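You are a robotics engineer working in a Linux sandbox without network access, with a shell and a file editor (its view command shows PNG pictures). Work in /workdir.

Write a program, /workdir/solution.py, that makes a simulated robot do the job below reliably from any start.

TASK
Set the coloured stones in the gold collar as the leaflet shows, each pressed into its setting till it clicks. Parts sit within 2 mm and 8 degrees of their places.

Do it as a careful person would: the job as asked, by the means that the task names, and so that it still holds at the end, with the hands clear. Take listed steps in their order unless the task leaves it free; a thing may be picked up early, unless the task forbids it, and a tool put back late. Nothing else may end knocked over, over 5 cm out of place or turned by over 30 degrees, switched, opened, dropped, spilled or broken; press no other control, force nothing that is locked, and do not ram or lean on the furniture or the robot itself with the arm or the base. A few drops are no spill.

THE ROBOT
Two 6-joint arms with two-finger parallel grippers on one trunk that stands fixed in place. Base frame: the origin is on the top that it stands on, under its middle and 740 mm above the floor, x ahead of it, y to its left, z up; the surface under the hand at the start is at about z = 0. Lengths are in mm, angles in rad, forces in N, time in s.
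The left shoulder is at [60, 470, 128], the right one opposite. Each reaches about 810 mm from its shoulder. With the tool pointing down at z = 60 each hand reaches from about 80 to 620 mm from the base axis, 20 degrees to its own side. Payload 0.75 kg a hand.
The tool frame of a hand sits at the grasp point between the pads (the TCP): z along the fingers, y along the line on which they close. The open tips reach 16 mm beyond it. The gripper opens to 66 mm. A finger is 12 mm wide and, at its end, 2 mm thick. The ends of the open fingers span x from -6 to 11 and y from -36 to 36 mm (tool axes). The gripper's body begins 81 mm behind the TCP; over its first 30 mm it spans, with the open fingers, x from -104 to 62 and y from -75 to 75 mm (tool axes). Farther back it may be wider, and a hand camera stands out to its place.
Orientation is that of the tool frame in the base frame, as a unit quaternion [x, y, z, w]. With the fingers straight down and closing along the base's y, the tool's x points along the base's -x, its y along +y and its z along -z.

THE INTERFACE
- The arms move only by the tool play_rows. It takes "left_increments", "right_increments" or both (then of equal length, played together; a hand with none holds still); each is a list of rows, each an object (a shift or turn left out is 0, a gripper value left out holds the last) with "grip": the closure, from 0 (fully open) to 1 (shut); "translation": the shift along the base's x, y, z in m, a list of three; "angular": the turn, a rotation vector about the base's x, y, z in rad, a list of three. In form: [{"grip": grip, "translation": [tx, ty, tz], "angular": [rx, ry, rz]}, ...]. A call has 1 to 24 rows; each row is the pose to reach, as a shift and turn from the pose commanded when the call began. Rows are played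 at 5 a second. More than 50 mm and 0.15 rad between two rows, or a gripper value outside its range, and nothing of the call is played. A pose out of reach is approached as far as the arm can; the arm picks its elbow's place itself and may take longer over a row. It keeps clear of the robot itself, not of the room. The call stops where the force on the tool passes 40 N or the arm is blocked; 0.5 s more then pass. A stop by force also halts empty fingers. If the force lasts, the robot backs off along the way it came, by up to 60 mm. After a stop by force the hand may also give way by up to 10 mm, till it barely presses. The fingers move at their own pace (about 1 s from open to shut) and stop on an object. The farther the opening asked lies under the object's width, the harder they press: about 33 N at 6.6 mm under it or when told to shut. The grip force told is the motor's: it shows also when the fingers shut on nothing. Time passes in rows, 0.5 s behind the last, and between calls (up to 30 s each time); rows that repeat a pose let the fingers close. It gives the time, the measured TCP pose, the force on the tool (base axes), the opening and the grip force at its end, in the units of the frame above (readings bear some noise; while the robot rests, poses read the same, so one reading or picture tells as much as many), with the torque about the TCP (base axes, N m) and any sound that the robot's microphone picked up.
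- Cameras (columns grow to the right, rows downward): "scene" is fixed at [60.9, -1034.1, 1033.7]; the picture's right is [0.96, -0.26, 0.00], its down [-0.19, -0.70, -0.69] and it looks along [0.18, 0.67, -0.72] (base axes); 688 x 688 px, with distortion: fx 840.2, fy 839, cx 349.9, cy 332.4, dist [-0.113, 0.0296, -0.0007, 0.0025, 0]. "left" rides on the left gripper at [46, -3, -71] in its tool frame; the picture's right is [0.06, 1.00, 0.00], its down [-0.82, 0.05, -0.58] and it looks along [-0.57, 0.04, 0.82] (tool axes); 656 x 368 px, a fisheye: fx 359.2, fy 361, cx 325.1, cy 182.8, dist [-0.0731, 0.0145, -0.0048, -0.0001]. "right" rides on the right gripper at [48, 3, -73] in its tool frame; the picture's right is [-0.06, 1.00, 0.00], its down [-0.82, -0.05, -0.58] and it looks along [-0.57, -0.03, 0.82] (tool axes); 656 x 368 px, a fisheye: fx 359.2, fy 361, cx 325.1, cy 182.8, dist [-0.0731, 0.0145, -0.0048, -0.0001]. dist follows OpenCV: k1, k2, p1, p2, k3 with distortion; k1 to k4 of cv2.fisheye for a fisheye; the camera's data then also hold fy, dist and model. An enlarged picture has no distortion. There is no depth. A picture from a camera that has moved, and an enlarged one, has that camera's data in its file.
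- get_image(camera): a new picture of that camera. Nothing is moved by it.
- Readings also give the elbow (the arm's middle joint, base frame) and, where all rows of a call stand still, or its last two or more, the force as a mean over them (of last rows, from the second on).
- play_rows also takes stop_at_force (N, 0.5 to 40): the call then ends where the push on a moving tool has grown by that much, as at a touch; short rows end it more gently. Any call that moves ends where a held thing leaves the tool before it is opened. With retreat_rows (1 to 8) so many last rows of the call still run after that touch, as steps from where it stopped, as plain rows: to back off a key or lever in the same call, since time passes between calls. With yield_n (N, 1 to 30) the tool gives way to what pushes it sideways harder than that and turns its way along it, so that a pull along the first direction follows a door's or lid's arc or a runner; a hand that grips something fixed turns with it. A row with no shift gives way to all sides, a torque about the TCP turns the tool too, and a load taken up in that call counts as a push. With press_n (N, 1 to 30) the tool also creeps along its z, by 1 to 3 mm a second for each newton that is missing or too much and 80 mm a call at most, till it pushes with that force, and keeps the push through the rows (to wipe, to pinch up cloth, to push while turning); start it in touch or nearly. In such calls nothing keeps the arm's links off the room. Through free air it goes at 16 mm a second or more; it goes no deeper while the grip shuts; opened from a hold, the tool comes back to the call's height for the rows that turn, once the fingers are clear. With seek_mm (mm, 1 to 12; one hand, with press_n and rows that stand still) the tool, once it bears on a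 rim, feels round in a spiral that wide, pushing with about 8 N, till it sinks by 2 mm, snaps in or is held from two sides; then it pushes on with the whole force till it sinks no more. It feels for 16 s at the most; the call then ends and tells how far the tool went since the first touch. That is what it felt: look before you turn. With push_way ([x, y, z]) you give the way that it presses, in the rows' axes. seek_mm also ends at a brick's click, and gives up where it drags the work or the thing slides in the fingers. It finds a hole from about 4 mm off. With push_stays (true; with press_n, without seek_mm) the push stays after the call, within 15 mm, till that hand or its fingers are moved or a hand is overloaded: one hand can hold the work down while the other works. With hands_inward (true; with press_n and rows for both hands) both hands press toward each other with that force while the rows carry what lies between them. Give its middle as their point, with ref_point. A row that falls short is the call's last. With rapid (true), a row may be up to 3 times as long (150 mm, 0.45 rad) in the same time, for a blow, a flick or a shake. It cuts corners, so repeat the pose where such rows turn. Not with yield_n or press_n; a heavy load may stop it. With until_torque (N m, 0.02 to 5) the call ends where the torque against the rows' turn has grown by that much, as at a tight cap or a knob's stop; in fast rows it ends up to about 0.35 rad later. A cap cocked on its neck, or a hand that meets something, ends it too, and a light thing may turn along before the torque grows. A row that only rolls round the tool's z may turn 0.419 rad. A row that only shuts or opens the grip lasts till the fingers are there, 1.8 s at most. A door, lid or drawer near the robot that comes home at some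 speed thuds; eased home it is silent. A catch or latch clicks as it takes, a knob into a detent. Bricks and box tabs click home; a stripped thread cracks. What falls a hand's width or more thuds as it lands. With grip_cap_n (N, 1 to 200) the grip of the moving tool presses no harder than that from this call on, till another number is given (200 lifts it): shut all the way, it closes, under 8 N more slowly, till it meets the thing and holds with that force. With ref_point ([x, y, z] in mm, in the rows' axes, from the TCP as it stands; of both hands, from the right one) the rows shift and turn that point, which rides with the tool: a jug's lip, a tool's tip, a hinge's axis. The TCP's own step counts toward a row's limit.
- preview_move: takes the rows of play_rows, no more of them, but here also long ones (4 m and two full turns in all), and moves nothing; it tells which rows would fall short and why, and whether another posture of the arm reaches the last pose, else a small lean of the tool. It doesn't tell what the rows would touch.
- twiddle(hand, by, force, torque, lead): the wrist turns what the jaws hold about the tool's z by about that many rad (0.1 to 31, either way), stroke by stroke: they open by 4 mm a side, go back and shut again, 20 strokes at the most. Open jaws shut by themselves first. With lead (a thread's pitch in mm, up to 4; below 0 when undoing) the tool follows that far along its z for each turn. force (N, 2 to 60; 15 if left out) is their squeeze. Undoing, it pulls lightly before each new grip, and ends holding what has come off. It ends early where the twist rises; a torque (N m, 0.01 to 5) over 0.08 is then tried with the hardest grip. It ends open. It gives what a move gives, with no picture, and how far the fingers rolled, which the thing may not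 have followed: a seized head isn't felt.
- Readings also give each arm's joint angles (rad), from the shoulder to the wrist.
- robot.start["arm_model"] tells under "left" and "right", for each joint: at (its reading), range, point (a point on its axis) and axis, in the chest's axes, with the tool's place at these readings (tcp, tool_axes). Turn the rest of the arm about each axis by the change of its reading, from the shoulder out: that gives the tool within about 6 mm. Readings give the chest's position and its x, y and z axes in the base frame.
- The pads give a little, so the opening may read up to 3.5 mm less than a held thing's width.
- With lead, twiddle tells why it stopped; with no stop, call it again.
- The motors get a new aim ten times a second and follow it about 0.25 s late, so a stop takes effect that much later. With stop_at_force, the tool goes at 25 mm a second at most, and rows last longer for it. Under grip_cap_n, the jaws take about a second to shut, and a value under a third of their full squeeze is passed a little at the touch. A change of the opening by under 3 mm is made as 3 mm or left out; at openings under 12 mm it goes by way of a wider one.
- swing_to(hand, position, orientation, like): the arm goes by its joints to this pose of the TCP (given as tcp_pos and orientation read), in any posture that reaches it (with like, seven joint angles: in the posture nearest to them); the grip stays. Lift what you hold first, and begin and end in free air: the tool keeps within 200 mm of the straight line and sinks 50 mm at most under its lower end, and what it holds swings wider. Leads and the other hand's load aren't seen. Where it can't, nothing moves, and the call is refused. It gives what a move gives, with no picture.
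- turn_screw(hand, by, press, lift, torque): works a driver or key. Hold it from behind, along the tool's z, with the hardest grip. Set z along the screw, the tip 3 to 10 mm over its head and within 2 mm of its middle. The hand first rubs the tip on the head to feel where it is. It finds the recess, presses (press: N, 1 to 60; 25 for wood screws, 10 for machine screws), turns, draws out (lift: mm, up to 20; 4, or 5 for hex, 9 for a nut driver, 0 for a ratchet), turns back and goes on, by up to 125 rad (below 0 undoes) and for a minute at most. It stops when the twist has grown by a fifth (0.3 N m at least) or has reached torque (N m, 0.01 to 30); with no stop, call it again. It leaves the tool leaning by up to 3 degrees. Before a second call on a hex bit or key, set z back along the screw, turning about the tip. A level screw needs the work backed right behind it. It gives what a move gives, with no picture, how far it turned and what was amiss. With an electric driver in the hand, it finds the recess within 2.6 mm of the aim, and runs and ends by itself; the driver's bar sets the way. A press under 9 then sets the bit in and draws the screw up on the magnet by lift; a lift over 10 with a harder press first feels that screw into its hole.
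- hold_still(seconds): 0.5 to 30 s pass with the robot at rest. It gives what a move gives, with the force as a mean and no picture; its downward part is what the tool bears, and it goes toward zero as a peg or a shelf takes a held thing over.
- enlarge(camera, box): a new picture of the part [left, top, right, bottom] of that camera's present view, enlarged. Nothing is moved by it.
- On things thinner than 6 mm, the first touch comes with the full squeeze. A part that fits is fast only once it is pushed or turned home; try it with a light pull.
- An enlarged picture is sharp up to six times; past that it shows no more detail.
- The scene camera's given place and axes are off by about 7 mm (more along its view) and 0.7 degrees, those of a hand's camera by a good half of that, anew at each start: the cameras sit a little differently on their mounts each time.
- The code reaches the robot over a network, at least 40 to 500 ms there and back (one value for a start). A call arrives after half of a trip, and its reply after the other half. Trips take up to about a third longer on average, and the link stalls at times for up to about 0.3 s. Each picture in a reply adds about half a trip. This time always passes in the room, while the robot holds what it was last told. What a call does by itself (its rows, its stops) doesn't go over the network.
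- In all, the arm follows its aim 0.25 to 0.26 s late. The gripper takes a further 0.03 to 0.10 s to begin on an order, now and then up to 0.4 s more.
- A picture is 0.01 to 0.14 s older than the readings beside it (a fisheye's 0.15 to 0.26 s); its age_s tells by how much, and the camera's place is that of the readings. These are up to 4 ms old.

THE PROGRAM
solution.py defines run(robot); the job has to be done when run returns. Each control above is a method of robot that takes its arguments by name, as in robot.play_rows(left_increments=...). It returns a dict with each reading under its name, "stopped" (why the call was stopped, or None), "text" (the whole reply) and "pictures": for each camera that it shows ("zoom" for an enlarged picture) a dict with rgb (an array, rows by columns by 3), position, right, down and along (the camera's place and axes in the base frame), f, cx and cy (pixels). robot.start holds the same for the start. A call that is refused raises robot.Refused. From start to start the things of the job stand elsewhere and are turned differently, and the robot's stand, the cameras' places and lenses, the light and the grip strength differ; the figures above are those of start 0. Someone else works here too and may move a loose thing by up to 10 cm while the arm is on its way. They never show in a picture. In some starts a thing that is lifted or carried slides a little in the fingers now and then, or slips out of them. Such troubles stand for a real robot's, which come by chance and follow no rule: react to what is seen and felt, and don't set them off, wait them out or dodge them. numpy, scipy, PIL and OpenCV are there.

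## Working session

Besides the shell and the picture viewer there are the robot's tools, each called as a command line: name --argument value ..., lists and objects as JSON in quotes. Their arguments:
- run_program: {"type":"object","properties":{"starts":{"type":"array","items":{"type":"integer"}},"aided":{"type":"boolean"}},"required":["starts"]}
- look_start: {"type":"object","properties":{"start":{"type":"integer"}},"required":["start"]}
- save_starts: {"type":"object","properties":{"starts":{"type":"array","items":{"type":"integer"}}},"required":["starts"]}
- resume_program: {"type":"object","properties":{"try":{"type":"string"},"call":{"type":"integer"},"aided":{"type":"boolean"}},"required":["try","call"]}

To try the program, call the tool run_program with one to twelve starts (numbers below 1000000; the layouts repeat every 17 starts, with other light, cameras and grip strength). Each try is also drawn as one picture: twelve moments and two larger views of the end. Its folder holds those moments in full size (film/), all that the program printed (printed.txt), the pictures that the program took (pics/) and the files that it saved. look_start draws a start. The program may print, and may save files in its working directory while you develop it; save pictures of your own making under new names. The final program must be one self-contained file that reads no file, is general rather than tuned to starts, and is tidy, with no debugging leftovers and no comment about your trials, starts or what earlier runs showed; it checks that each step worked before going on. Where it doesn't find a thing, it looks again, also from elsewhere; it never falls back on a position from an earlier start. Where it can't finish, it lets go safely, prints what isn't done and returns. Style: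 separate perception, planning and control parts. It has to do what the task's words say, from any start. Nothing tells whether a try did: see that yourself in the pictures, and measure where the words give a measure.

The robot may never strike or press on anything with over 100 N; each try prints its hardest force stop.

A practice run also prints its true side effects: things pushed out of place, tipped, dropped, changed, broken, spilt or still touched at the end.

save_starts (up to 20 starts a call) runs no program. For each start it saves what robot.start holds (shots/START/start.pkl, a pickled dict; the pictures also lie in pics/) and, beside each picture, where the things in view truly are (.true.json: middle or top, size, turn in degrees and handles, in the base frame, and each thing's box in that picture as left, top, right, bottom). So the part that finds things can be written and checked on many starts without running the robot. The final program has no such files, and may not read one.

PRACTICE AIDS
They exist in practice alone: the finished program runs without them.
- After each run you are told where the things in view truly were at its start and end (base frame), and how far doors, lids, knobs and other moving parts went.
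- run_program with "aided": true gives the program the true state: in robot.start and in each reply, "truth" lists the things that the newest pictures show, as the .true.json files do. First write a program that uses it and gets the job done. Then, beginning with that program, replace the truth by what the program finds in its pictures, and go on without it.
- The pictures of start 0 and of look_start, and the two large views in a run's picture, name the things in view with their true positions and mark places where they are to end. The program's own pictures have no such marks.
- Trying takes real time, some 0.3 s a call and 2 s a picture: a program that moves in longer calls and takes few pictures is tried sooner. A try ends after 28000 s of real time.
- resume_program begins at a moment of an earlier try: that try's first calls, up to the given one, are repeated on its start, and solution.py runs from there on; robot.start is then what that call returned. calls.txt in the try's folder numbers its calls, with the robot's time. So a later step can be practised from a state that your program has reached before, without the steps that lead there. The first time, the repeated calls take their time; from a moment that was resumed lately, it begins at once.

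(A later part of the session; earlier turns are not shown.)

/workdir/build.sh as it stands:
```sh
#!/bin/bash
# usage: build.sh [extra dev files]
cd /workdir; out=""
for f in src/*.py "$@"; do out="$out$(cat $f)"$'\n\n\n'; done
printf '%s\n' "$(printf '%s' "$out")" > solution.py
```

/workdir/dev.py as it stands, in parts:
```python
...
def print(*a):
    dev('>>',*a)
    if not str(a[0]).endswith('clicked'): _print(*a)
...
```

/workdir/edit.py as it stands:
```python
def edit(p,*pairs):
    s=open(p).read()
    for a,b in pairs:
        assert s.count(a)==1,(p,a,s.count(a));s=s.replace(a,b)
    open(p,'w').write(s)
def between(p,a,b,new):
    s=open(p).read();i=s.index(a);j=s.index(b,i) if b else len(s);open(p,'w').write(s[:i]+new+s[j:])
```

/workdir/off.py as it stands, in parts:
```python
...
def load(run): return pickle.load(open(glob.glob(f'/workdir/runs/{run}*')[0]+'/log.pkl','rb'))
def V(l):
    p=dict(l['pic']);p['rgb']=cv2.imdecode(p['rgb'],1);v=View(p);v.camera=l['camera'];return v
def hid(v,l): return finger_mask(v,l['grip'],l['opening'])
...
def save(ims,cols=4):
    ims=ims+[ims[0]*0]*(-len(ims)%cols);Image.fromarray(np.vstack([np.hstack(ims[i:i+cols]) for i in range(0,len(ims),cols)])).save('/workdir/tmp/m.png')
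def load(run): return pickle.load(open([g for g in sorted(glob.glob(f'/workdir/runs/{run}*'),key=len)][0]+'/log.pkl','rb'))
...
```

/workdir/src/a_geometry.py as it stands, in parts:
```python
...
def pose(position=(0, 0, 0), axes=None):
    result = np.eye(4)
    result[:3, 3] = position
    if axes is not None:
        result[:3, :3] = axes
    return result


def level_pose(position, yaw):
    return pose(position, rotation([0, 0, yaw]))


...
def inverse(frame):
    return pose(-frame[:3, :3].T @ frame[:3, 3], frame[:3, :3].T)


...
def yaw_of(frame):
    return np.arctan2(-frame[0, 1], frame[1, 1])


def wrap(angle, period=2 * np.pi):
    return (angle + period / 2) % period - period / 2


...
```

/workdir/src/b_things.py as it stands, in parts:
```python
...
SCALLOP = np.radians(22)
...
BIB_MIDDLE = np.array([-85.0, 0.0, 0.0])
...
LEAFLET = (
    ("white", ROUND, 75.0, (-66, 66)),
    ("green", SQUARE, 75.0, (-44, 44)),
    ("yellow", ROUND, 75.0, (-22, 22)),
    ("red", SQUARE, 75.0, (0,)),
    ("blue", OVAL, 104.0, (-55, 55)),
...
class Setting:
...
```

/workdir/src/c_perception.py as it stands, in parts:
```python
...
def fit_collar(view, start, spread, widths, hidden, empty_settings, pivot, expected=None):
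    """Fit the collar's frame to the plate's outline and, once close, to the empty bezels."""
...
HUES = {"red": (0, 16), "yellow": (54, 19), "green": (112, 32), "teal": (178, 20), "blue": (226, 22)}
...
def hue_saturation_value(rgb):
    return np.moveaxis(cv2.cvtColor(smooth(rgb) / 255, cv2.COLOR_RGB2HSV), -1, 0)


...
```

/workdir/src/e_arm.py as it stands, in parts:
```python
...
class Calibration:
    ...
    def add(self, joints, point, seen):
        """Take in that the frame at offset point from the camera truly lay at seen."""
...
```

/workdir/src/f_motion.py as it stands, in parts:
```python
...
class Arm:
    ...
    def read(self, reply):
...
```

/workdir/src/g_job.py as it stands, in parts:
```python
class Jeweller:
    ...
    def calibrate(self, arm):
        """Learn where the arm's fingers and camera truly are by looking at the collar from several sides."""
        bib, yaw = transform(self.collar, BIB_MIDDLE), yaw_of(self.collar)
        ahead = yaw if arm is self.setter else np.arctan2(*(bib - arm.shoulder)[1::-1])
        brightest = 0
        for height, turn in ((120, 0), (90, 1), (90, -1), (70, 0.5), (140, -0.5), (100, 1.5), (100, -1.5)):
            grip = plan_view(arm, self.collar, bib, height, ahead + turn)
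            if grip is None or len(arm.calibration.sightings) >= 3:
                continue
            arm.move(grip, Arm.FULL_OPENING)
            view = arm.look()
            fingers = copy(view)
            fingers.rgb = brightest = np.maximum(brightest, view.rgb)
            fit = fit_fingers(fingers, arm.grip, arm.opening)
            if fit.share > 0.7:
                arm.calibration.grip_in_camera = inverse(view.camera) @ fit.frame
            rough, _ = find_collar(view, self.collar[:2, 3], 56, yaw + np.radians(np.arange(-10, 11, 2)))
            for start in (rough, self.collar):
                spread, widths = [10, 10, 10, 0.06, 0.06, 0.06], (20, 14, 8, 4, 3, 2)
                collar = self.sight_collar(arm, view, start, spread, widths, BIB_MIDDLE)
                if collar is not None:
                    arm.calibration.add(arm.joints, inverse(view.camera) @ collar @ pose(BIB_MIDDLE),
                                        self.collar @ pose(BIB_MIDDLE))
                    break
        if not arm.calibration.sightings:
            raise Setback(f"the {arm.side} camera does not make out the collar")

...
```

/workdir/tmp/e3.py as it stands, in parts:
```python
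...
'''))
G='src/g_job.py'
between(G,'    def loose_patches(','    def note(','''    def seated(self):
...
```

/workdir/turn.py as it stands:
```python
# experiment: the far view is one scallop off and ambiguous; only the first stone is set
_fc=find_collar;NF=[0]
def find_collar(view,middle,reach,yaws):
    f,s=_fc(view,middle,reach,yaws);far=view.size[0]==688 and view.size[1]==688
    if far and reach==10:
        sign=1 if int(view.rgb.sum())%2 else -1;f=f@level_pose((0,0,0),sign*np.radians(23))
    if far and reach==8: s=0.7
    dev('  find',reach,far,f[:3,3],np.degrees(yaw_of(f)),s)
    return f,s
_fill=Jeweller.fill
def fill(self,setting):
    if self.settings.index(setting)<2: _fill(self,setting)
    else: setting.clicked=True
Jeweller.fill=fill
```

run_program --starts '[1010,5103,5032]' --aided true

```text
start 1010: the program ran to its end; ended at 154 s after 106 calls; force stops 0; side effects: none; picture: runs/046_start1010/film.png
truly, at the start (base frame, mm): white round stone middle [305.0, -282.0, 10.0], turned -74.0 degrees; green square stone middle [367.0, 237.0, 10.0], turned 87.0 degrees; yellow round stone middle [425.0, 234.0, 10.0], turned 25.0 degrees; red square stone middle [338.0, -317.0, 10.0], turned -40.0 degrees; yellow round stone middle [248.0, -290.0, 10.0], turned -4.0 degrees; green square stone middle [363.0, 159.0, 10.0], turned 82.0 degrees; white round stone middle [315.0, -360.0, 10.0], turned 79.0 degrees; blue oval stone middle [421.0, 157.0, 10.0], turned 59.0 degrees; teal oval stone middle [451.0, 194.0, 10.0], turned -22.0 degrees; red oval stone middle [394.0, 197.0, 10.0], turned -4.0 degrees; red oval stone middle [225.0, -332.0, 10.0], turned 39.0 degrees; teal oval stone middle [337.0, 200.0, 10.0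], turned -82.0 degrees; blue oval stone middle [258.0, -367.0, 10.0], turned 17.0 degrees; white ladybird earring middle [409.0, 447.0, 5.0], turned -48.0 degrees; red ladybird earring middle [344.0, 446.0, 5.0], turned -132.0 degrees; green ladybird earring middle [412.0, 373.0, 5.0], turned -109.0 degrees
truly, at the end (base frame, mm): white round stone middle [284.0, -139.0, 27.0], turned -76.0 degrees; green square stone middle [367.0, 237.0, 10.0], turned 87.0 degrees; yellow round stone middle [425.0, 234.0, 10.0], turned 25.0 degrees; red square stone middle [338.0, -317.0, 10.0], turned -40.0 degrees; yellow round stone middle [248.0, -290.0, 10.0], turned -4.0 degrees; green square stone middle [363.0, 159.0, 10.0], turned 82.0 degrees; white round stone middle [284.0, -2.0, 27.0], turned 81.0 degrees; blue oval stone middle [421.0, 157.0, 10.0], turned 59.0 degrees; teal oval stone middle [451.0, 194.0, 10.0], turned -22.0 degrees; red oval stone middle [394.0, 197.0, 10.0], turned -4.0 degrees; red oval stone middle [225.0, -332.0, 10.0], turned 39.0 degrees; teal oval stone middle [337.0, 200.0, 10.0], turned -82.0 degrees; blue oval stone middle [258.0, -367.0, 10.0], turned 17.0 degrees; red ladybird earring middle [344.0, 446.0, 5.0], turned -132.0 degrees; red ladybird earring middle [271.0, 449.0, 5.0], turned -129.0 degrees; white ladybird earring middle [339.0, 379.0, 5.0], turned -102.0 degrees
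All stones are set and have clicked.

start 5103: the program ran to its end; ended at 779 s after 421 calls; force stops 0; side effects: none; picture: runs/046_start5103/film.png
truly, at the start (base frame, mm): white round stone middle [301.0, -368.0, 10.0], turned -76.0 degrees; green square stone middle [214.0, 180.0, 10.0], turned 92.0 degrees; yellow round stone middle [272.0, 182.0, 10.0], turned 30.0 degrees; red square stone middle [333.0, -405.0, 10.0], turned -42.0 degrees; yellow round stone middle [244.0, -374.0, 10.0], turned -6.0 degrees; green square stone middle [217.0, 102.0, 10.0], turned 88.0 degrees; white round stone middle [309.0, -446.0, 10.0], turned 77.0 degrees; blue oval stone middle [275.0, 104.0, 10.0], turned 64.0 degrees; teal oval stone middle [302.0, 145.0, 10.0], turned -17.0 degrees; red oval stone middle [245.0, 142.0, 10.0], turned 1.0 degrees; red oval stone middle [219.0, -415.0, 10.0], turned 37.0 degrees; teal oval stone middle [188.0, 140.0, 10.0], turned -77.0 degrees; blue oval stone middle [251.0, -451.0, 10.0], turned 15.0 degrees; white ladybird earring middle [409.0, 397.0, 5.0], turned -48.0 degrees; red ladybird earring middle [344.0, 396.0, 5.0], turned -132.0 degrees; leaflet middle [554.0, 610.0, 133.0], turned -90.0 degrees
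truly, at the end (base frame, mm): white round stone middle [232.0, -60.0, 29.0], turned -104.0 degrees; green square stone middle [214.0, 180.0, 10.0], turned 92.0 degrees; yellow round stone middle [272.0, 182.0, 10.0], turned 30.0 degrees; red square stone middle [333.0, -405.0, 10.0], turned -42.0 degrees; yellow round stone middle [244.0, -374.0, 10.0], turned -6.0 degrees; green square stone middle [217.0, 102.0, 10.0], turned 88.0 degrees; white round stone middle [254.0, -34.0, 27.0], turned -6.0 degrees; blue oval stone middle [275.0, 104.0, 10.0], turned 64.0 degrees; teal oval stone middle [302.0, 145.0, 10.0], turned -17.0 degrees; red oval stone middle [245.0, 142.0, 10.0], turned 1.0 degrees; red oval stone middle [219.0, -415.0, 10.0], turned 37.0 degrees; teal oval stone middle [188.0, 140.0, 10.0], turned -77.0 degrees; blue oval stone middle [251.0, -451.0, 10.0], turned 15.0 degrees; stone tray middle [276.0, -410.0, 6.0], turned -85.0 degrees; red ladybird earring middle [271.0, 399.0, 5.0], turned -129.0 degrees; drying card middle [275.0, 610.0, 6.0], turned -90.0 degrees
white round stone at -66 degrees: the stone does not sit well in the fingers
white round stone at -66 degrees: the stone does not sit well in the fingers
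white round stone at -66 degrees: the stone is not where it was
white round stone at -66 degrees: the left camera does not make out the collar
white round stone at -66 degrees: the stone does not sit well in the fingers
white round stone at -66 degrees: the stone is not where it was
white round stone at -66 degrees: the left camera does not make out the collar
white round stone at -66 degrees: the left camera does not make out the collar
white round stone at +66 degrees: the stone is not where it was
white round stone at +66 degrees: the stone is not where it was
white round stone at +66 degrees: the left camera does not make out the collar
white round stone at +66 degrees: the left camera does not make out the collar
white round stone at +66 degrees: the left camera does not make out the collar
white round stone at +66 degrees: the left camera does not make out the collar
white round stone at +66 degrees: the left camera does not make out the collar
white round stone at +66 degrees: the stone is not where it was
two stones could not be set
Not done: white round stone at -66 degrees; white round stone at +66 degrees; green square stone at -44 degrees; green square stone at +44 degrees; yellow round stone at -22 degrees; yellow round stone at +22 degrees; red square stone at +0 degrees; blue oval stone at -55 degrees; blue oval stone at +55 degrees; teal oval stone at -33 degrees; teal oval stone at +33 degrees; red oval stone at -11 degrees; red oval stone at +11 degrees

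start 5032: the program ran to its end; ended at 333 s after 259 calls; force stops 0; side effects: none; picture: runs/046_start5032/film.png
truly, at the start (base frame, mm): white round stone middle [321.0, -398.0, 10.0], turned -91.0 degrees; green square stone middle [153.0, 143.0, 10.0], turned 80.0 degrees; yellow round stone middle [211.0, 133.0, 10.0], turned 17.0 degrees; red square stone middle [342.0, -441.0, 10.0], turned -58.0 degrees; yellow round stone middle [264.0, -388.0, 10.0], turned -22.0 degrees; green square stone middle [140.0, 66.0, 10.0], turned 75.0 degrees; white round stone middle [308.0, -474.0, 10.0], turned 62.0 degrees; blue oval stone middle [197.0, 56.0, 10.0], turned 52.0 degrees; teal oval stone middle [231.0, 90.0, 10.0], turned -29.0 degrees; red oval stone middle [175.0, 100.0, 10.0], turned -11.0 degrees; red oval stone middle [230.0, -421.0, 10.0], turned 22.0 degrees; teal oval stone middle [119.0, 110.0, 10.0], turned -89.0 degrees; blue oval stone middle [250.0, -464.0, 10.0], turned 0.0 degrees; leaflet middle [554.0, 560.0, 133.0], turned -90.0 degrees; white ladybird earring middle [409.0, 347.0, 5.0], turned -48.0 degrees; red ladybird earring middle [344.0, 346.0, 5.0], turned -132.0 degrees
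truly, at the end (base frame, mm): white round stone middle [200.0, -103.0, 24.0], turned -94.0 degrees; green square stone middle [153.0, 143.0, 10.0], turned 80.0 degrees; yellow round stone middle [211.0, 133.0, 10.0], turned 17.0 degrees; red square stone middle [342.0, -441.0, 10.0], turned -58.0 degrees; yellow round stone middle [264.0, -388.0, 10.0], turned -22.0 degrees; green square stone middle [140.0, 66.0, 10.0], turned 75.0 degrees; white round stone middle [188.0, -137.0, 24.0], turned 30.0 degrees; blue oval stone middle [197.0, 56.0, 10.0], turned 52.0 degrees; teal oval stone middle [231.0, 90.0, 10.0], turned -29.0 degrees; red oval stone middle [175.0, 100.0, 10.0], turned -11.0 degrees; red oval stone middle [230.0, -421.0, 10.0], turned 22.0 degrees; teal oval stone middle [119.0, 110.0, 10.0], turned -89.0 degrees; blue oval stone middle [250.0, -464.0, 10.0], turned 0.0 degrees; stone tray middle [286.0, -431.0, 6.0], turned -100.0 degrees; drying card middle [275.0, 560.0, 6.0], turned -90.0 degrees; red ladybird earring middle [344.0, 346.0, 5.0], turned -132.0 degrees
white round stone at -66 degrees: the stone does not sit well in the fingers
white round stone at -66 degrees: the stone is not where it was
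white round stone at -66 degrees: the stone is not where it was
white round stone at -66 degrees: the stone does not sit well in the fingers
white round stone at -66 degrees: the stone does not sit well in the fingers
white round stone at -66 degrees: the stone is not where it was
white round stone at -66 degrees: the stone is not where it was
white round stone at -66 degrees: the stone is not where it was
white round stone at +66 degrees: the stone is not where it was
white round stone at +66 degrees: the stone is not where it was
white round stone at +66 degrees: the stone is not where it was
white round stone at +66 degrees: the stone is not where it was
white round stone at +66 degrees: the stone is not where it was
white round stone at +66 degrees: the stone is not where it was
white round stone at +66 degrees: the stone is not where it was
white round stone at +66 degrees: the stone is not where it was
two stones could not be set
Not done: white round stone at -66 degrees; white round stone at +66 degrees; green square stone at -44 degrees; green square stone at +44 degrees; yellow round stone at -22 degrees; yellow round stone at +22 degrees; red square stone at +0 degrees; blue oval stone at -55 degrees; blue oval stone at +55 degrees; teal oval stone at -33 degrees; teal oval stone at +33 degrees; red oval stone at -11 degrees; red oval stone at +11 degrees
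```

```bash
cd /workdir; for s in 1010 5103 5032; do echo == $s; grep -v TEXT runs/046_start$s/dev.txt | head -48 | cut -c1-170; done
```

```text
== 1010
  find 330 True [318. -70.  21.] -0.0 0.8821272850036621
  find 10 True [318. -70.  21.] -23.0 0.8821273446083069
 [0] call 7 right calibrate 
  fingers [-4.41  1.27 -5.86] 0.98
  find 56 False [320. -78.  21.] -13.0 0.7377868294715881
  collar [ -4.91 -20.12   3.27  -1.15   0.55   9.78] 224 0.29
  collar [-1.1  -5.33  3.45 -0.72 -1.12 -0.07] 440 0.58
  move off [ 0.52 -4.36 -0.97  0.01 -0.41  0.08] calibrate
 [1] call 10 right calibrate 
  fingers [ 0.01 -0.07 -0.21] 0.98
  find 56 False [318. -76.  21.] -13.0 0.766372561454773
  collar [ -7.03 -29.9    1.69  -1.4   -0.7   19.14] 252 0.34
  collar [ 1.05 -1.19 -0.12 -0.45  0.28 -0.32] 435 0.55
  move off [ 0.65 -1.88  4.17 -0.96 -0.2   0.17] calibrate
 [2] call 13 right calibrate 
  fingers [-0.    0.04 -0.12] 1.0
  find 56 False [318. -72.  21.] -13.0 0.7640717029571533
  collar [ -3.8  -14.05   0.03  -0.53   0.04   9.33] 189 0.23
  collar [ 0.62 -0.51  0.41  0.09  0.47 -0.14] 454 0.57
 [3] call 19 right take_bearings ('green square stone', [363.0, 159.0, 10.0], 82.0, 0)
  find 8 True [314. -74.  21.] -67.0 0.7
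  find 8 False [316. -72.  21.] -67.0 0.34002986550331116
  find 8 True [316. -72.  21.] -45.0 0.7
  find 8 False [318. -70.  21.] -45.0 0.47820088267326355
  find 8 True [316. -74.  21.] -23.0 0.7
  find 8 False [318. -72.  21.] -23.0 0.6868957281112671
  find 8 True [318. -72.  21.] -1.0000000000000013 0.7
  find 8 False [318. -70.  21.] -1.0000000000000013 0.9249802827835083
  find 8 True [316. -68.  21.] 20.999999999999996 0.7
  find 8 False [318. -68.  21.] 20.999999999999996 0.6645272970199585
 [4] call 22 right survey 
 [5] call 23 right survey 
  rec red [ 343. -316.   10.] ('square', array([ 347.5, -315.7,    6.9]), 49, 'tilt', 0, np.float64(0.07))
  rec red [ 230. -329.   10.] ('oval', array([ 231.4, -329.1,    8.1]), 129, 'tilt', 0, np.float64(0.12))
  rec yellow [ 253. -287.   10.] ('round', array([ 253.4, -286.8,   11. ]), 6, 'tilt', 0, np.float64(0.13))
  rec blue [ 262. -365.   10.] ('oval', array([ 264.2, -365.2,    7.7]), 107, 'tilt', 0, np.float64(0.1))
  rec white [ 322. -358.   10.] ('round', array([ 322.9, -358.5,    7.6]), -1, 'tilt', 0, np.float64(0.09))
  rec white [ 314. -280.   10.] ('round', array([ 313.7, -279.7,    8.3]), 1, 'tilt', 0, np.float64(0.08))
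  move off [-0.86 -4.11 -1.16  0.42  0.3  -0.05] pick
 [6] call 26 right sight_stone ('white round stone', [276.0, -290.0, 10.0], -74.0, 0)
  rec white [ 278. -284.   10.] ('round', array([ 279. , -284.5,   11.8]), 4, 'tilt', 0, np.float64(0.23))
  move off [ 4.01  0.07 -2.33  0.32  0.16  0.09] pick
 [7] call 29 right sight_stone ('white round stone', [276.0, -290.0, 10.0], -74.0, 0)
  rec white [ 280. -285.   10.] ('round', array([ 279.8, -286.5,   12.2]), 1, 'tilt', 0, np.float64(0.21))
  lined [0.06 0.28 0.  ] call 30
  lowered 7.5 [-92.73 -96.16  -8.8 ] 5.4 take
  picked white round stone [0.54 0.   5.4 ] 14.3 call 32
 [8] call 35 right measure_load ('white round stone', [298.0, -107.0, 50.0], -75.0, 1)
== 5103
  move off [ 2.89  0.    3.39  0.   -0.69 -0.  ] work
  find 330 True [ 308. -136.   21.] -0.0 0.8337559700012207
  find 10 True [ 308. -136.   21.] -23.0 0.8337559700012207
 [0] call 6 right calibrate 
  fingers [-4.54 -3.12  1.18] 0.91
  find 56 False [ 300. -122.   21.] -13.0 0.7435073852539062
  collar [-14.91 -11.02  -1.89   1.62   0.17  18.93] 326 0.43
  collar [-10.11   4.91   0.7   -5.47   1.17   2.85] 79 0.11
 [1] call 9 right calibrate 
  fingers [-0.02 -0.06 -0.25] 1.0
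  find 56 False [ 306. -124.   21.] -13.0 0.7968312501907349
  collar [ -7.46 -14.73  -0.14   2.07   1.31  20.77] 531 0.7
 [2] call 12 right calibrate 
  fingers [-0.01  0.01 -0.02] 0.93
  find 56 False [ 280. -118.   21.] -29.000000000000004 0.8570566773414612
  collar [-24.87  24.56  -0.12   0.98   1.26  -4.58] 603 0.77
 [3] call 15 right calibrate 
  fingers [ 0.02 -0.02 -0.08] 0.93
  find 56 False [ 310. -138.   21.] -23.0 0.8388096690177917
  collar [ 2.64 -1.47 -0.19 -0.06  0.89  0.15] 487 0.69
 [4] call 19 right take_bearings ('green square stone', [217.0, 102.0, 10.0], 88.0, 0)
  find 8 True [ 306. -138.   21.] -67.0 0.7
  find 8 False [ 308. -138.   21.] -67.0 0.5244910717010498
  find 8 True [ 306. -138.   21.] -45.0 0.7
  find 8 False [ 308. -138.   21.] -45.0 0.7443930506706238
  find 8 True [ 306. -138.   21.] -23.0 0.7
  find 8 False [ 308. -136.   21.] -23.0 0.8407377004623413
  find 8 True [ 308. -136.   21.] -1.0000000000000013 0.7
  find 8 False [ 310. -136.   21.] -1.0000000000000013 0.5612411499023438
  find 8 True [ 306. -134.   21.] 20.999999999999996 0.7
  find 8 False [ 308. -134.   21.] 20.999999999999996 0.35405153036117554
 [5] call 22 right survey 
 [6] call 23 right survey 
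  rec red [ 174. -436.   10.] ('oval', array([ 173.6, -435.8,   11.7]), 105, 'tilt', 0, np.float64(0.17))
  rec yellow [ 213. -407.   10.] ('round', array([ 213.1, -407. ,   11. ]), -3, 'tilt', 0, np.float64(0.17))
  rec yellow [ 209. -404.   10.] ('round', array([ 212.9, -406.9,   11.2]), 2, 'tilt', 0, np.float64(0.22))
  rec blue [ 189. -483.   10.] ('oval', array([ 189. , -482.4,   11.1]), 83, 'tilt', 0, np.float64(0.13))
  rec blue [ 185. -477.   10.] ('oval', array([ 188.8, -482.1,   11.5]), 83, 'tilt', 0, np.float64(0.33))
  rec white [ 276. -429.   10.] ('round', array([ 270.7, -425.5,    9.6]), 4, 'tilt', 0, np.float64(0.14))
  rec white [ 273. -427.   10.] ('round', array([ 270.5, -425.4,    9.8]), -3, 'tilt', 0, np.float64(0.13))
 [7] call 26 right sight_stone ('blue oval stone', [251.0, -451.0, 10.0], 15.0, 0)
  rec white [ 264. -423.   10.] ('round', array([ 264.1, -423.3,    9.3]), 5, 'tilt', 0, np.float64(0.18))
 [8] call 29 right sight_stone ('blue oval stone', [251.0, -451.0, 10.0], 15.0, 0)
  rec white [ 264. -425.   10.] ('round', array([ 263.8, -424.5,    9.4]), 8, 'tilt', 0, np.float64(0.36))
  move off [ 0.01  4.65  0.81  1.26  0.16 -0.  ] approach
  lined [-0.16  0.62  0.  ] call 34
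  lowered 7.9 [ -85.91 -221.41  -11.58] 3.7 take
  picked white round stone [-0.11  0.    5.11] 14.4 call 36
== 5032
  find 330 True [ 314. -192.   21.] -0.0 0.921144425868988
  find 10 True [ 314. -192.   21.] -23.0 0.9211445450782776
 [0] call 6 right calibrate 
  fingers [-6.68 -2.88 -3.76] 0.91
  find 56 False [ 330. -168.   21.] -13.0 0.55521160364151
  collar [11.17 18.53  5.52 -2.06 -1.65  6.65] 428 0.67
 [1] call 9 right calibrate 
  fingers [-0.08  0.02 -0.02] 0.98
  find 56 False [ 318. -194.   21.] -13.0 0.7588439583778381
  collar [ -0.3  -28.72   0.08  -0.14  -0.85  21.99] 559 0.76
 [2] call 12 right calibrate 
  fingers [ 0.01 -0.01 -0.05] 0.98
  find 56 False [ 288. -202.   21.] -13.0 0.783415675163269
  collar [-31.53 -33.22   0.34  -1.54   0.45  17.08] 343 0.4
  collar [ 0.7  -1.76 -6.59  1.45 -1.09  1.16] 70 0.09
 [3] call 15 right calibrate 
  fingers [ 0.04 -0.02 -0.14] 1.0
  find 56 False [ 322. -176.   21.] -13.0 0.7276811003684998
  collar [ 2.91  0.98  1.19 -0.12 -0.   10.28] 178 0.28
  collar [ 3.76  1.55 -1.77 -4.58  1.75  1.03] 105 0.15
 [4] call 18 right calibrate 
  fingers [-0.01  0.01 -0.  ] 1.0
  find 56 False [ 302. -202.   21.] -13.0 0.7926740646362305
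  collar [-18.57 -30.25   1.81  -0.84   1.06  15.07] 239 0.29
  collar [-11.32  -4.84   1.6   -0.27   0.11  -2.34] 485 0.62
 [5] call 21 right take_bearings ('blue oval stone', [197.0, 56.0, 10.0], 52.0, 0)
  find 8 True [ 306. -200.   21.] -67.0 0.7
  find 8 False [ 310. -194.   21.] -67.0 0.32684415578842163
  find 8 True [ 312. -194.   21.] -45.0 0.7
  find 8 False [ 310. -194.   21.] -45.0 0.4650672674179077
  find 8 True [ 314. -194.   21.] -23.0 0.7
  find 8 False [ 312. -194.   21.] -23.0 0.6648069620132446
  find 8 True [ 314. -192.   21.] -1.0000000000000013 0.7
  find 8 False [ 312. -194.   21.] -1.0000000000000013 0.9383541345596313
  find 8 True [ 314. -192.   21.] 20.999999999999996 0.7
  find 8 False [ 310. -192.   21.] 20.999999999999996 0.6669628024101257
 [6] call 24 right survey 
 [7] call 25 right survey 
  rec red [ 340. -444.   10.] ('square', array([ 345.6, -444.3,    5.7]), 31, 'tilt', 0, np.float64(0.07))
  rec red [ 229. -422.   10.] ('oval', array([ 230.8, -421.8,    7.3]), 111, 'tilt', 0, np.float64(0.08))
  rec yellow [ 264. -389.   10.] ('round', array([ 264.5, -389. ,    9.8]), -4, 'tilt', 0, np.float64(0.13))
  rec blue [ 249. -466.   10.] ('oval', array([ 251.2, -466.2,    7. ]), 89, 'tilt', 0, np.float64(0.09))
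  rec white [ 322. -401.   10.] ('round', array([ 324.4, -399.8,    6.8]), -1, 'tilt', 0, np.float64(0.08))
  rec white [ 307. -478.   10.] ('round', array([ 309.1, -477.6,    6.7]), 2, 'tilt', 0, np.float64(0.09))
 [8] call 26 right survey 
  rec red [ 229. -422.   10.] ('oval', array([ 230.7, -421.7,    7.5]), 111, 'tilt', 0, np.float64(0.1))
  move off [-4.25 -1.03 -0.28  0.27  0.92 -0.  ] pick
 [9] call 29 right sight_stone ('white round stone', [321.0, -398.0, 10.0], -91.0, 0)
```

```bash
cd /workdir; cat > tmp/f7.py <<'E'
exec(open('/workdir/off.py').read())
from multiprocessing import Pool
cv2.setNumThreads(1)
S=[Setting(c,s,r,np.radians(a)) for c,s,r,an in LEAFLET for a in an]
def job(p):
    try: L=pickle.load(open(p,'rb'))[0]
    except Exception: return []
    out=[];n={'left':0,'right':0}
    for i,l in enumerate(L):
        if l['tag']!='calibrate' or l.get('collar') is None or n[l['side']]>0 or l['side']=='left': continue
        v=V(l);h=hid(v,l);C=l['collar'];n[l['side']]+=1
        rough=find_collar(v,C[:2,3],56,yaw_of(C)+np.radians(np.arange(-10,11,2)))[0]
        F=lambda st:fit_collar(v,st,[10,10,10,.06,.06,.06],(20,14,8,4,3,2),h,S,BIB_MIDDLE)
        f=max([F(rough),F(C)],key=lambda f:f.matched)
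        alt=[F(f.frame@level_pose((0,0,0),k*SCALLOP)) for k in(-1,1)]
        out.append((p[5:-8],np.degrees(yaw_of(f.frame)-yaw_of(C)).round(1),[(x.matched,round(x.share,2)) for x in [f]+alt]))
    return out
P={};
for p in sorted(glob.glob('runs/0[123]*/log.pkl')): P[p.split('_')[1]]=p
with Pool(2) as p: O=sum(p.map(job,list(P.values())),[])
for o in O: print(*o)
E
python tmp/f7.py; grep -h -A3 "left calibrate" runs/0[23]*/dev.txt | grep -m400 collar | awk '{print}' | python -c "
import sys,re,numpy as np
a=np.array([[float(x) for x in re.findall(r'-?\d+\.?\d*',l)] for l in sys.stdin]);a=a[a[:,7]>.5];print(np.sort(np.abs(a[:,5]))[::-1][:30])"
```

```text
[3.66 3.6  3.44 3.41 3.37 3.37 3.36 2.88 2.6  2.56 2.54 2.4  2.3  2.21
 2.16 1.92 1.91 1.89 1.86 1.85 1.82 1.71 1.68 1.58 1.53 1.18 1.   0.94
 0.91 0.9 ]multiprocessing.pool.RemoteTraceback: 
"""
Traceback (most recent call last):
  File "/workdir/tmp/f7.py", line 14, in job
    f=max([F(rough),F(C)],key=lambda f:f.matched)
           ~^^^^^^^
  File "/workdir/tmp/f7.py", line 13, in <lambda>
    F=lambda st:fit_collar(v,st,[10,10,10,.06,.06,.06],(20,14,8,4,3,2),h,S,BIB_MIDDLE)
                ~~~~~~~~~~^^^^^^^^^^^^^^^^^^^^^^^^^^^^^^^^^^^^^^^^^^^^^^^^^^^^^^^^^^^^
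  File "<string>", line 1728, in g
  File "<string>", line 1730, in <lambda>
NameError: name 'JOB' is not defined. Did you mean: 'job'?
"""

The above exception was the direct cause of the following exception:

Traceback (most recent call last):
  File "/workdir/tmp/f7.py", line 20, in <module>
    with Pool(2) as p: O=sum(p.map(job,list(P.values())),[])
                             ~~~~~^^^^^^^^^^^^^^^^^^^^^^
NameError: name 'JOB' is not defined
```

```bash
cd /workdir; ./build.sh; python tmp/f7.py
```

```text
022_start2 -3.4 [(519, 0.73), (395, 0.58), (432, 0.59)]
022_start3 -2.9 [(514, 0.74), (406, 0.6), (427, 0.59)]
030_start1 -2.5 [(547, 0.7), (435, 0.55), (422, 0.55)]
030_start12 -0.2 [(540, 0.7), (424, 0.55), (428, 0.55)]
026_start4 0.4 [(577, 0.73), (439, 0.6), (479, 0.56)]
028_start6 -0.1 [(569, 0.71), (423, 0.56), (472, 0.56)]
018_start7 -0.1 [(530, 0.69), (415, 0.56), (423, 0.51)]
028_start9 4.8 [(527, 0.74), (372, 0.61), (468, 0.58)]
029_start10 -1.6 [(567, 0.72), (427, 0.58), (491, 0.58)]
018_start8 2.8 [(511, 0.77), (364, 0.65), (435, 0.57)]
022_start0 4.2 [(508, 0.68), (393, 0.57), (440, 0.54)]
026_start11 -0.1 [(457, 0.68), (447, 0.57), (327, 0.6)]
020_start13 0.1 [(487, 0.69), (396, 0.59), (419, 0.57)]
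020_start14 2.9 [(537, 0.74), (419, 0.61), (447, 0.59)]
020_start15 -3.9 [(521, 0.72), (448, 0.56), (400, 0.6)]
021_start5 1.5 [(516, 0.73), (425, 0.59), (413, 0.58)]
022_start16 3.9 [(536, 0.77), (431, 0.62), (425, 0.59)]
023_start103 -4.0 [(534, 0.76), (409, 0.6), (443, 0.61)]
023_start214 -1.2 [(543, 0.72), (403, 0.56), (424, 0.53)]
029_start325 -4.8 [(518, 0.72), (380, 0.58), (426, 0.54)]
023_start436 -0.3 [(526, 0.75), (404, 0.6), (421, 0.58)]
029_start547 -1.4 [(533, 0.8), (383, 0.66), (453, 0.59)]
028_start658 -4.4 [(528, 0.74), (398, 0.58), (437, 0.59)]
023_start769 1.5 [(517, 0.71), (397, 0.5), (374, 0.55)]
023_start880 0.1 [(529, 0.74), (418, 0.59), (417, 0.57)]
038_start2001 -3.4 [(512, 0.66), (444, 0.53), (386, 0.53)]
038_start2005 3.8 [(586, 0.75), (447, 0.62), (486, 0.57)]
```

```bash
cd /workdir; PYTHONPATH=. python - <<'E'
from edit import *
G='src/g_job.py'
edit(G,('''                if collar is not None:
                    arm.calibration.add(arm.joints, inverse(view.camera) @ collar @ pose(BIB_MIDDLE),
                                        self.collar @ pose(BIB_MIDDLE))
                    break
''','''                if collar is not None:
                    scallops = round(wrap(yaw - yaw_of(collar)) / SCALLOP)
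                    seen = inverse(view.camera) @ collar @ level_pose((0, 0, 0), scallops * SCALLOP)
                    arm.calibration.add(arm.joints, seen @ pose(BIB_MIDDLE), self.collar @ pose(BIB_MIDDLE))
                    break
'''))
E
./build.sh dev.py turn.py
```

```text
(no output)
```

run_program --starts '[5103,5032,5071]' --aided true

```text
start 5103: the program ran to its end; ended at 236 s after 121 calls; force stops 0; side effects: none; picture: runs/047_start5103/film.png
truly, at the start (base frame, mm): white round stone middle [301.0, -368.0, 10.0], turned -76.0 degrees; green square stone middle [214.0, 180.0, 10.0], turned 92.0 degrees; yellow round stone middle [272.0, 182.0, 10.0], turned 30.0 degrees; red square stone middle [333.0, -405.0, 10.0], turned -42.0 degrees; yellow round stone middle [244.0, -374.0, 10.0], turned -6.0 degrees; green square stone middle [217.0, 102.0, 10.0], turned 88.0 degrees; white round stone middle [309.0, -446.0, 10.0], turned 77.0 degrees; blue oval stone middle [275.0, 104.0, 10.0], turned 64.0 degrees; teal oval stone middle [302.0, 145.0, 10.0], turned -17.0 degrees; red oval stone middle [245.0, 142.0, 10.0], turned 1.0 degrees; red oval stone middle [219.0, -415.0, 10.0], turned 37.0 degrees; teal oval stone middle [188.0, 140.0, 10.0], turned -77.0 degrees; blue oval stone middle [251.0, -451.0, 10.0], turned 15.0 degrees; white ladybird earring middle [409.0, 397.0, 5.0], turned -48.0 degrees; red ladybird earring middle [344.0, 396.0, 5.0], turned -132.0 degrees; leaflet middle [554.0, 610.0, 133.0], turned -90.0 degrees
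truly, at the end (base frame, mm): white round stone middle [284.0, -189.0, 27.0], turned -78.0 degrees; green square stone middle [214.0, 180.0, 10.0], turned 92.0 degrees; yellow round stone middle [272.0, 182.0, 10.0], turned 30.0 degrees; red square stone middle [333.0, -405.0, 10.0], turned -42.0 degrees; yellow round stone middle [244.0, -374.0, 10.0], turned -6.0 degrees; green square stone middle [217.0, 102.0, 10.0], turned 88.0 degrees; white round stone middle [284.0, -51.0, 27.0], turned 78.0 degrees; blue oval stone middle [275.0, 104.0, 10.0], turned 64.0 degrees; teal oval stone middle [302.0, 145.0, 10.0], turned -17.0 degrees; red oval stone middle [245.0, 142.0, 10.0], turned 1.0 degrees; red oval stone middle [219.0, -415.0, 10.0], turned 37.0 degrees; teal oval stone middle [188.0, 140.0, 10.0], turned -77.0 degrees; blue oval stone middle [251.0, -451.0, 10.0], turned 15.0 degrees; stone tray middle [276.0, -410.0, 6.0], turned -85.0 degrees; red ladybird earring middle [344.0, 396.0, 5.0], turned -132.0 degrees; red ladybird earring middle [271.0, 399.0, 5.0], turned -129.0 degrees
All stones are set and have clicked.

start 5032: the program ran to its end; ended at 155 s after 105 calls; force stops 0; side effects: none; picture: runs/047_start5032/film.png
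truly, at the start (base frame, mm): white round stone middle [321.0, -398.0, 10.0], turned -91.0 degrees; green square stone middle [153.0, 143.0, 10.0], turned 80.0 degrees; yellow round stone middle [211.0, 133.0, 10.0], turned 17.0 degrees; red square stone middle [342.0, -441.0, 10.0], turned -58.0 degrees; yellow round stone middle [264.0, -388.0, 10.0], turned -22.0 degrees; green square stone middle [140.0, 66.0, 10.0], turned 75.0 degrees; white round stone middle [308.0, -474.0, 10.0], turned 62.0 degrees; blue oval stone middle [197.0, 56.0, 10.0], turned 52.0 degrees; teal oval stone middle [231.0, 90.0, 10.0], turned -29.0 degrees; red oval stone middle [175.0, 100.0, 10.0], turned -11.0 degrees; red oval stone middle [230.0, -421.0, 10.0], turned 22.0 degrees; teal oval stone middle [119.0, 110.0, 10.0], turned -89.0 degrees; blue oval stone middle [250.0, -464.0, 10.0], turned 0.0 degrees; leaflet middle [554.0, 560.0, 133.0], turned -90.0 degrees; white ladybird earring middle [409.0, 347.0, 5.0], turned -48.0 degrees; red ladybird earring middle [344.0, 346.0, 5.0], turned -132.0 degrees
truly, at the end (base frame, mm): white round stone middle [284.0, -239.0, 27.0], turned -92.0 degrees; green square stone middle [153.0, 143.0, 10.0], turned 80.0 degrees; yellow round stone middle [211.0, 133.0, 10.0], turned 17.0 degrees; red square stone middle [342.0, -441.0, 10.0], turned -58.0 degrees; yellow round stone middle [264.0, -388.0, 10.0], turned -22.0 degrees; green square stone middle [140.0, 66.0, 10.0], turned 75.0 degrees; white round stone middle [284.0, -101.0, 27.0], turned 58.0 degrees; blue oval stone middle [197.0, 56.0, 10.0], turned 52.0 degrees; teal oval stone middle [231.0, 90.0, 10.0], turned -29.0 degrees; red oval stone middle [175.0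, 100.0, 10.0], turned -11.0 degrees; red oval stone middle [230.0, -421.0, 10.0], turned 22.0 degrees; teal oval stone middle [119.0, 110.0, 10.0], turned -89.0 degrees; blue oval stone middle [250.0, -464.0, 10.0], turned 0.0 degrees; stone tray middle [286.0, -431.0, 6.0], turned -100.0 degrees; drying card middle [275.0, 560.0, 6.0], turned -90.0 degrees; red ladybird earring middle [344.0, 346.0, 5.0], turned -132.0 degrees
All stones are set and have clicked.

start 5071: the program ran to its end; ended at 180 s after 112 calls; force stops 0; side effects: none; picture: runs/047_start5071/film.png
truly, at the start (base frame, mm): white round stone middle [313.0, -281.0, 10.0], turned -50.0 degrees; green square stone middle [282.0, 223.0, 10.0], turned 72.0 degrees; yellow round stone middle [337.0, 205.0, 10.0], turned 10.0 degrees; red square stone middle [357.0, -300.0, 10.0], turned -16.0 degrees; yellow round stone middle [264.0, -311.0, 10.0], turned 20.0 degrees; green square stone middle [258.0, 149.0, 10.0], turned 68.0 degrees; white round stone middle [354.0, -348.0, 10.0], turned 103.0 degrees; blue oval stone middle [313.0, 131.0, 10.0], turned 44.0 degrees; teal oval stone middle [352.0, 160.0, 10.0], turned -37.0 degrees; red oval stone middle [297.0, 177.0, 10.0], turned -19.0 degrees; red oval stone middle [260.0, -359.0, 10.0], turned 63.0 degrees; teal oval stone middle [243.0, 195.0, 10.0], turned -97.0 degrees; blue oval stone middle [304.0, -378.0, 10.0], turned 41.0 degrees; white ladybird earring middle [409.0, 447.0, 5.0], turned -48.0 degrees; red ladybird earring middle [344.0, 446.0, 5.0], turned -132.0 degrees; green ladybird earring middle [412.0, 373.0, 5.0], turned -109.0 degrees
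truly, at the end (base frame, mm): white round stone middle [284.0, -139.0, 27.0], turned -50.0 degrees; green square stone middle [282.0, 223.0, 10.0], turned 72.0 degrees; yellow round stone middle [337.0, 205.0, 10.0], turned 10.0 degrees; red square stone middle [357.0, -300.0, 10.0], turned -16.0 degrees; yellow round stone middle [264.0, -311.0, 10.0], turned 20.0 degrees; green square stone middle [258.0, 149.0, 10.0], turned 68.0 degrees; white round stone middle [284.0, -2.0, 27.0], turned 133.0 degrees; blue oval stone middle [313.0, 131.0, 10.0], turned 44.0 degrees; teal oval stone middle [352.0, 160.0, 10.0], turned -37.0 degrees; red oval stone middle [297.0, 177.0, 10.0], turned -19.0 degrees; red oval stone middle [260.0, -359.0, 10.0], turned 63.0 degrees; teal oval stone middle [243.0, 195.0, 10.0], turned -97.0 degrees; blue oval stone middle [304.0, -378.0, 10.0], turned 41.0 degrees; red ladybird earring middle [344.0, 446.0, 5.0], turned -132.0 degrees; red ladybird earring middle [271.0, 449.0, 5.0], turned -129.0 degrees; white ladybird earring middle [339.0, 379.0, 5.0], turned -102.0 degrees
All stones are set and have clicked.
```

```bash
cd /workdir; cat > tmp/f8.py <<'E'
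import numpy as np,cv2,os,pickle
from PIL import Image
S=sorted(int(x) for x in os.listdir('shots') if int(x)>=5000);R={}
for s in S:
  for c in('right','left'):
    im=np.asarray(Image.open(f'shots/{s}/pics/000_{c}.png').convert('RGB')).astype(np.float32);g=im.mean(2)
    m=np.median(im[g>np.percentile(g,50)],axis=0)
    noise=np.median(np.abs(g-cv2.medianBlur(g,3))[g>40]);noise=np.abs(g-cv2.GaussianBlur(g,(0,0),1))[cv2.GaussianBlur(np.abs(cv2.Laplacian(cv2.GaussianBlur(g,(0,0),2),cv2.CV_32F)),(0,0),2)<.1].mean()
    gr=lambda x:np.hypot(cv2.Sobel(x,cv2.CV_32F,1,0),cv2.Sobel(x,cv2.CV_32F,0,1))
    sharp=np.percentile(gr(g),99.5)/np.percentile(gr(cv2.GaussianBlur(g,(0,0),2)),99.5)
    R[s,c]=[m.mean(),np.log(m[0]/m[2]),np.log(m[1]**2/m[0]/m[2])/2,noise,sharp]
pick=[]
for c in('right','left'):
  for k,n in enumerate(['bright','red/blue','green','noise','sharp']):
    o=sorted(S,key=lambda s:R[s,c][k]);print(c,n,[(s,round(float(R[s,c][k]),2)) for s in o[:3]+o[-3:]])
    if c=='right': pick+=[o[0],o[-1]]
    elif k in(0,): pick+=[o[0],o[-1]]
ims=[]
for i,s in enumerate(pick):
    im=np.asarray(Image.open(f'shots/{s}/pics/000_{"right" if i<10 else "left"}.png').convert('RGB').resize((437,245))).copy();cv2.putText(im,str(s),(5,20),0,.7,(255,0,255),2);ims.append(im)
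Image.fromarray(np.vstack([np.hstack(ims[i:i+3]) for i in range(0,12,3)])).save('tmp/m.png')
E
python tmp/f8.py
```

```text
right bright [(5006, 99.0), (5088, 103.0), (5017, 110.33), (5050, 179.33), (5005, 186.33), (5100, 186.33)]
right red/blue [(5010, -0.07), (5041, -0.06), (5001, -0.04), (5044, 0.24), (5105, 0.24), (5034, 0.29)]
right green [(5041, -0.03), (5030, -0.02), (5020, -0.01), (5091, 0.05), (5110, 0.05), (5119, 0.06)]
right noise [(5096, 0.35), (5066, 0.35), (5059, 0.36), (5106, 1.29), (5024, 1.29), (5006, 1.32)]
right sharp [(5058, 1.66), (5014, 1.67), (5111, 1.67), (5015, 2.51), (5085, 2.57), (5118, 2.57)]
left bright [(5061, 105.33), (5084, 107.67), (5058, 108.33), (5074, 183.33), (5051, 189.0), (5041, 193.33)]
left red/blue [(5118, -0.08), (5020, -0.07), (5041, -0.05), (5078, 0.26), (5119, 0.3), (5002, 0.45)]
left green [(5053, -0.02), (5096, -0.01), (5030, -0.01), (5034, 0.05), (5118, 0.05), (5119, 0.06)]
left noise [(5077, 0.34), (5042, 0.34), (5119, 0.35), (5022, 1.3), (5005, 1.31), (5013, 1.31)]
left sharp [(5074, 1.73), (5053, 1.76), (5049, 1.79), (5000, 2.77), (5037, 2.88), (5099, 2.9)]
```

View /workdir/tmp/m.png

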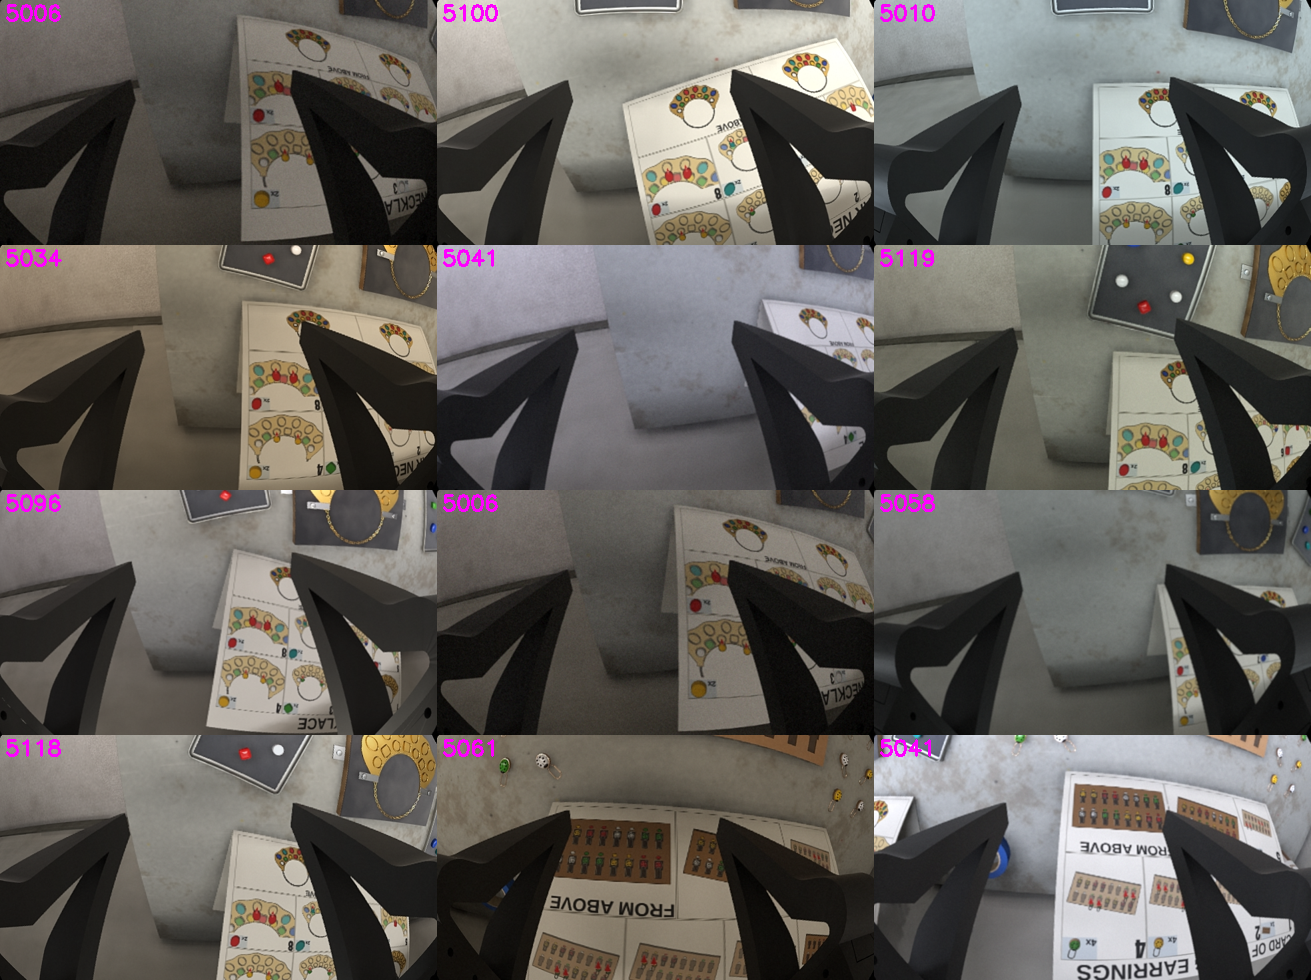

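```bash
cd /workdir; ./build.sh; cat > tmp/f9.py <<'E'
exec(open('/workdir/off.py').read())
import json,os,collections
D=collections.defaultdict(list)
for s in sorted(int(x) for x in os.listdir('shots')):
  for c in('right','left','scene'):
    p=f'shots/{s}/pics/000_{c}'
    if not os.path.exists(p+'.true.json'): continue
    im=np.asarray(Image.open(p+'.png').convert('RGB')).astype(np.float32);H=hue_saturation_value(im)
    for t in json.load(open(p+'.true.json'))['things']:
        if t['name'].endswith('stone') and 'box' in t:
            l,tp,r,b=t['box'];w=min(r-l,b-tp)
            if w<11 or l<2 or tp<2 or r>im.shape[1]-2 or b>im.shape[0]-2: continue
            cx,cy=(l+r)//2,(tp+b)//2;k=max(1,int(w*.2));h=H[:,cy-k:cy+k+1,cx-k:cx+k+1].reshape(3,-1)
            if np.median(h[2])<.25: continue
            col=t['name'].split()[0];hm=np.median(wrap(h[0]-HUES[col][0],360)) if col!='white' else np.median(h[0])
            D[col].append((s,c,hm,np.median(h[1]),np.percentile(h[1],80),np.median(h[2])))
for col,d in D.items():
    a=np.array([x[2:] for x in d]);print(col,len(a),HUES.get(col),'hue',np.percentile(a[:,0],[0,2,50,98,100]),'sat',np.percentile(a[:,1],[0,2,50,98,100]))
for x in sorted(D['white'],key=lambda x:-x[4])[:14]: print(x[:2],np.round(x[2:],2))
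E
python tmp/f9.py
```

```text
red 438 (0, 16) hue [-4.36 -1.76  0.61  2.61  3.11] sat [0.49 0.58 0.71 0.81 0.83]
white 248 None hue [  4.32   8.43 113.35 349.16 353.66] sat [0.   0.   0.03 0.11 0.13]
yellow 180 (54, 19) hue [-12.46 -11.73  -7.56   3.35   5.31] sat [0.5  0.54 0.74 0.84 0.86]
blue 308 (226, 22) hue [-1.78 -1.43  0.51  3.12  5.55] sat [0.48 0.52 0.65 0.77 0.78]
green 239 (112, 32) hue [-12.45 -11.08  -4.33   2.57   5.88] sat [0.46 0.48 0.59 0.7  0.73]
teal 295 (178, 20) hue [-7.37 -4.19  2.54  8.54 11.13] sat [0.33 0.47 0.65 0.77 0.82]
(5052, 'scene') [34.28  0.07  0.14  0.96]
(5003, 'right') [19.25  0.13  0.13  0.98]
(5105, 'right') [24.7   0.12  0.13  0.96]
(5013, 'scene') [36.9   0.08  0.13  0.81]
(5003, 'right') [20.2   0.12  0.13  1.  ]
(5052, 'scene') [39.89  0.06  0.12  1.  ]
(5035, 'right') [22.95  0.11  0.12  0.7 ]
(5065, 'scene') [34.15  0.12  0.12  0.9 ]
(5035, 'right') [24.18  0.12  0.12  0.78]
(5105, 'right') [25.75  0.11  0.12  0.98]
(5065, 'scene') [36.16  0.11  0.11  0.95]
(6, 'left') [18.98  0.09  0.11  0.72]
(5067, 'right') [22.86  0.1   0.11  0.91]
(5119, 'scene') [38.27  0.09  0.1   0.78]
```

```bash
cd /workdir; cp -r src bak/src_15; cp solution.py bak/solution_C.py; ./build.sh dev.py
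```

```text
(no output)
```

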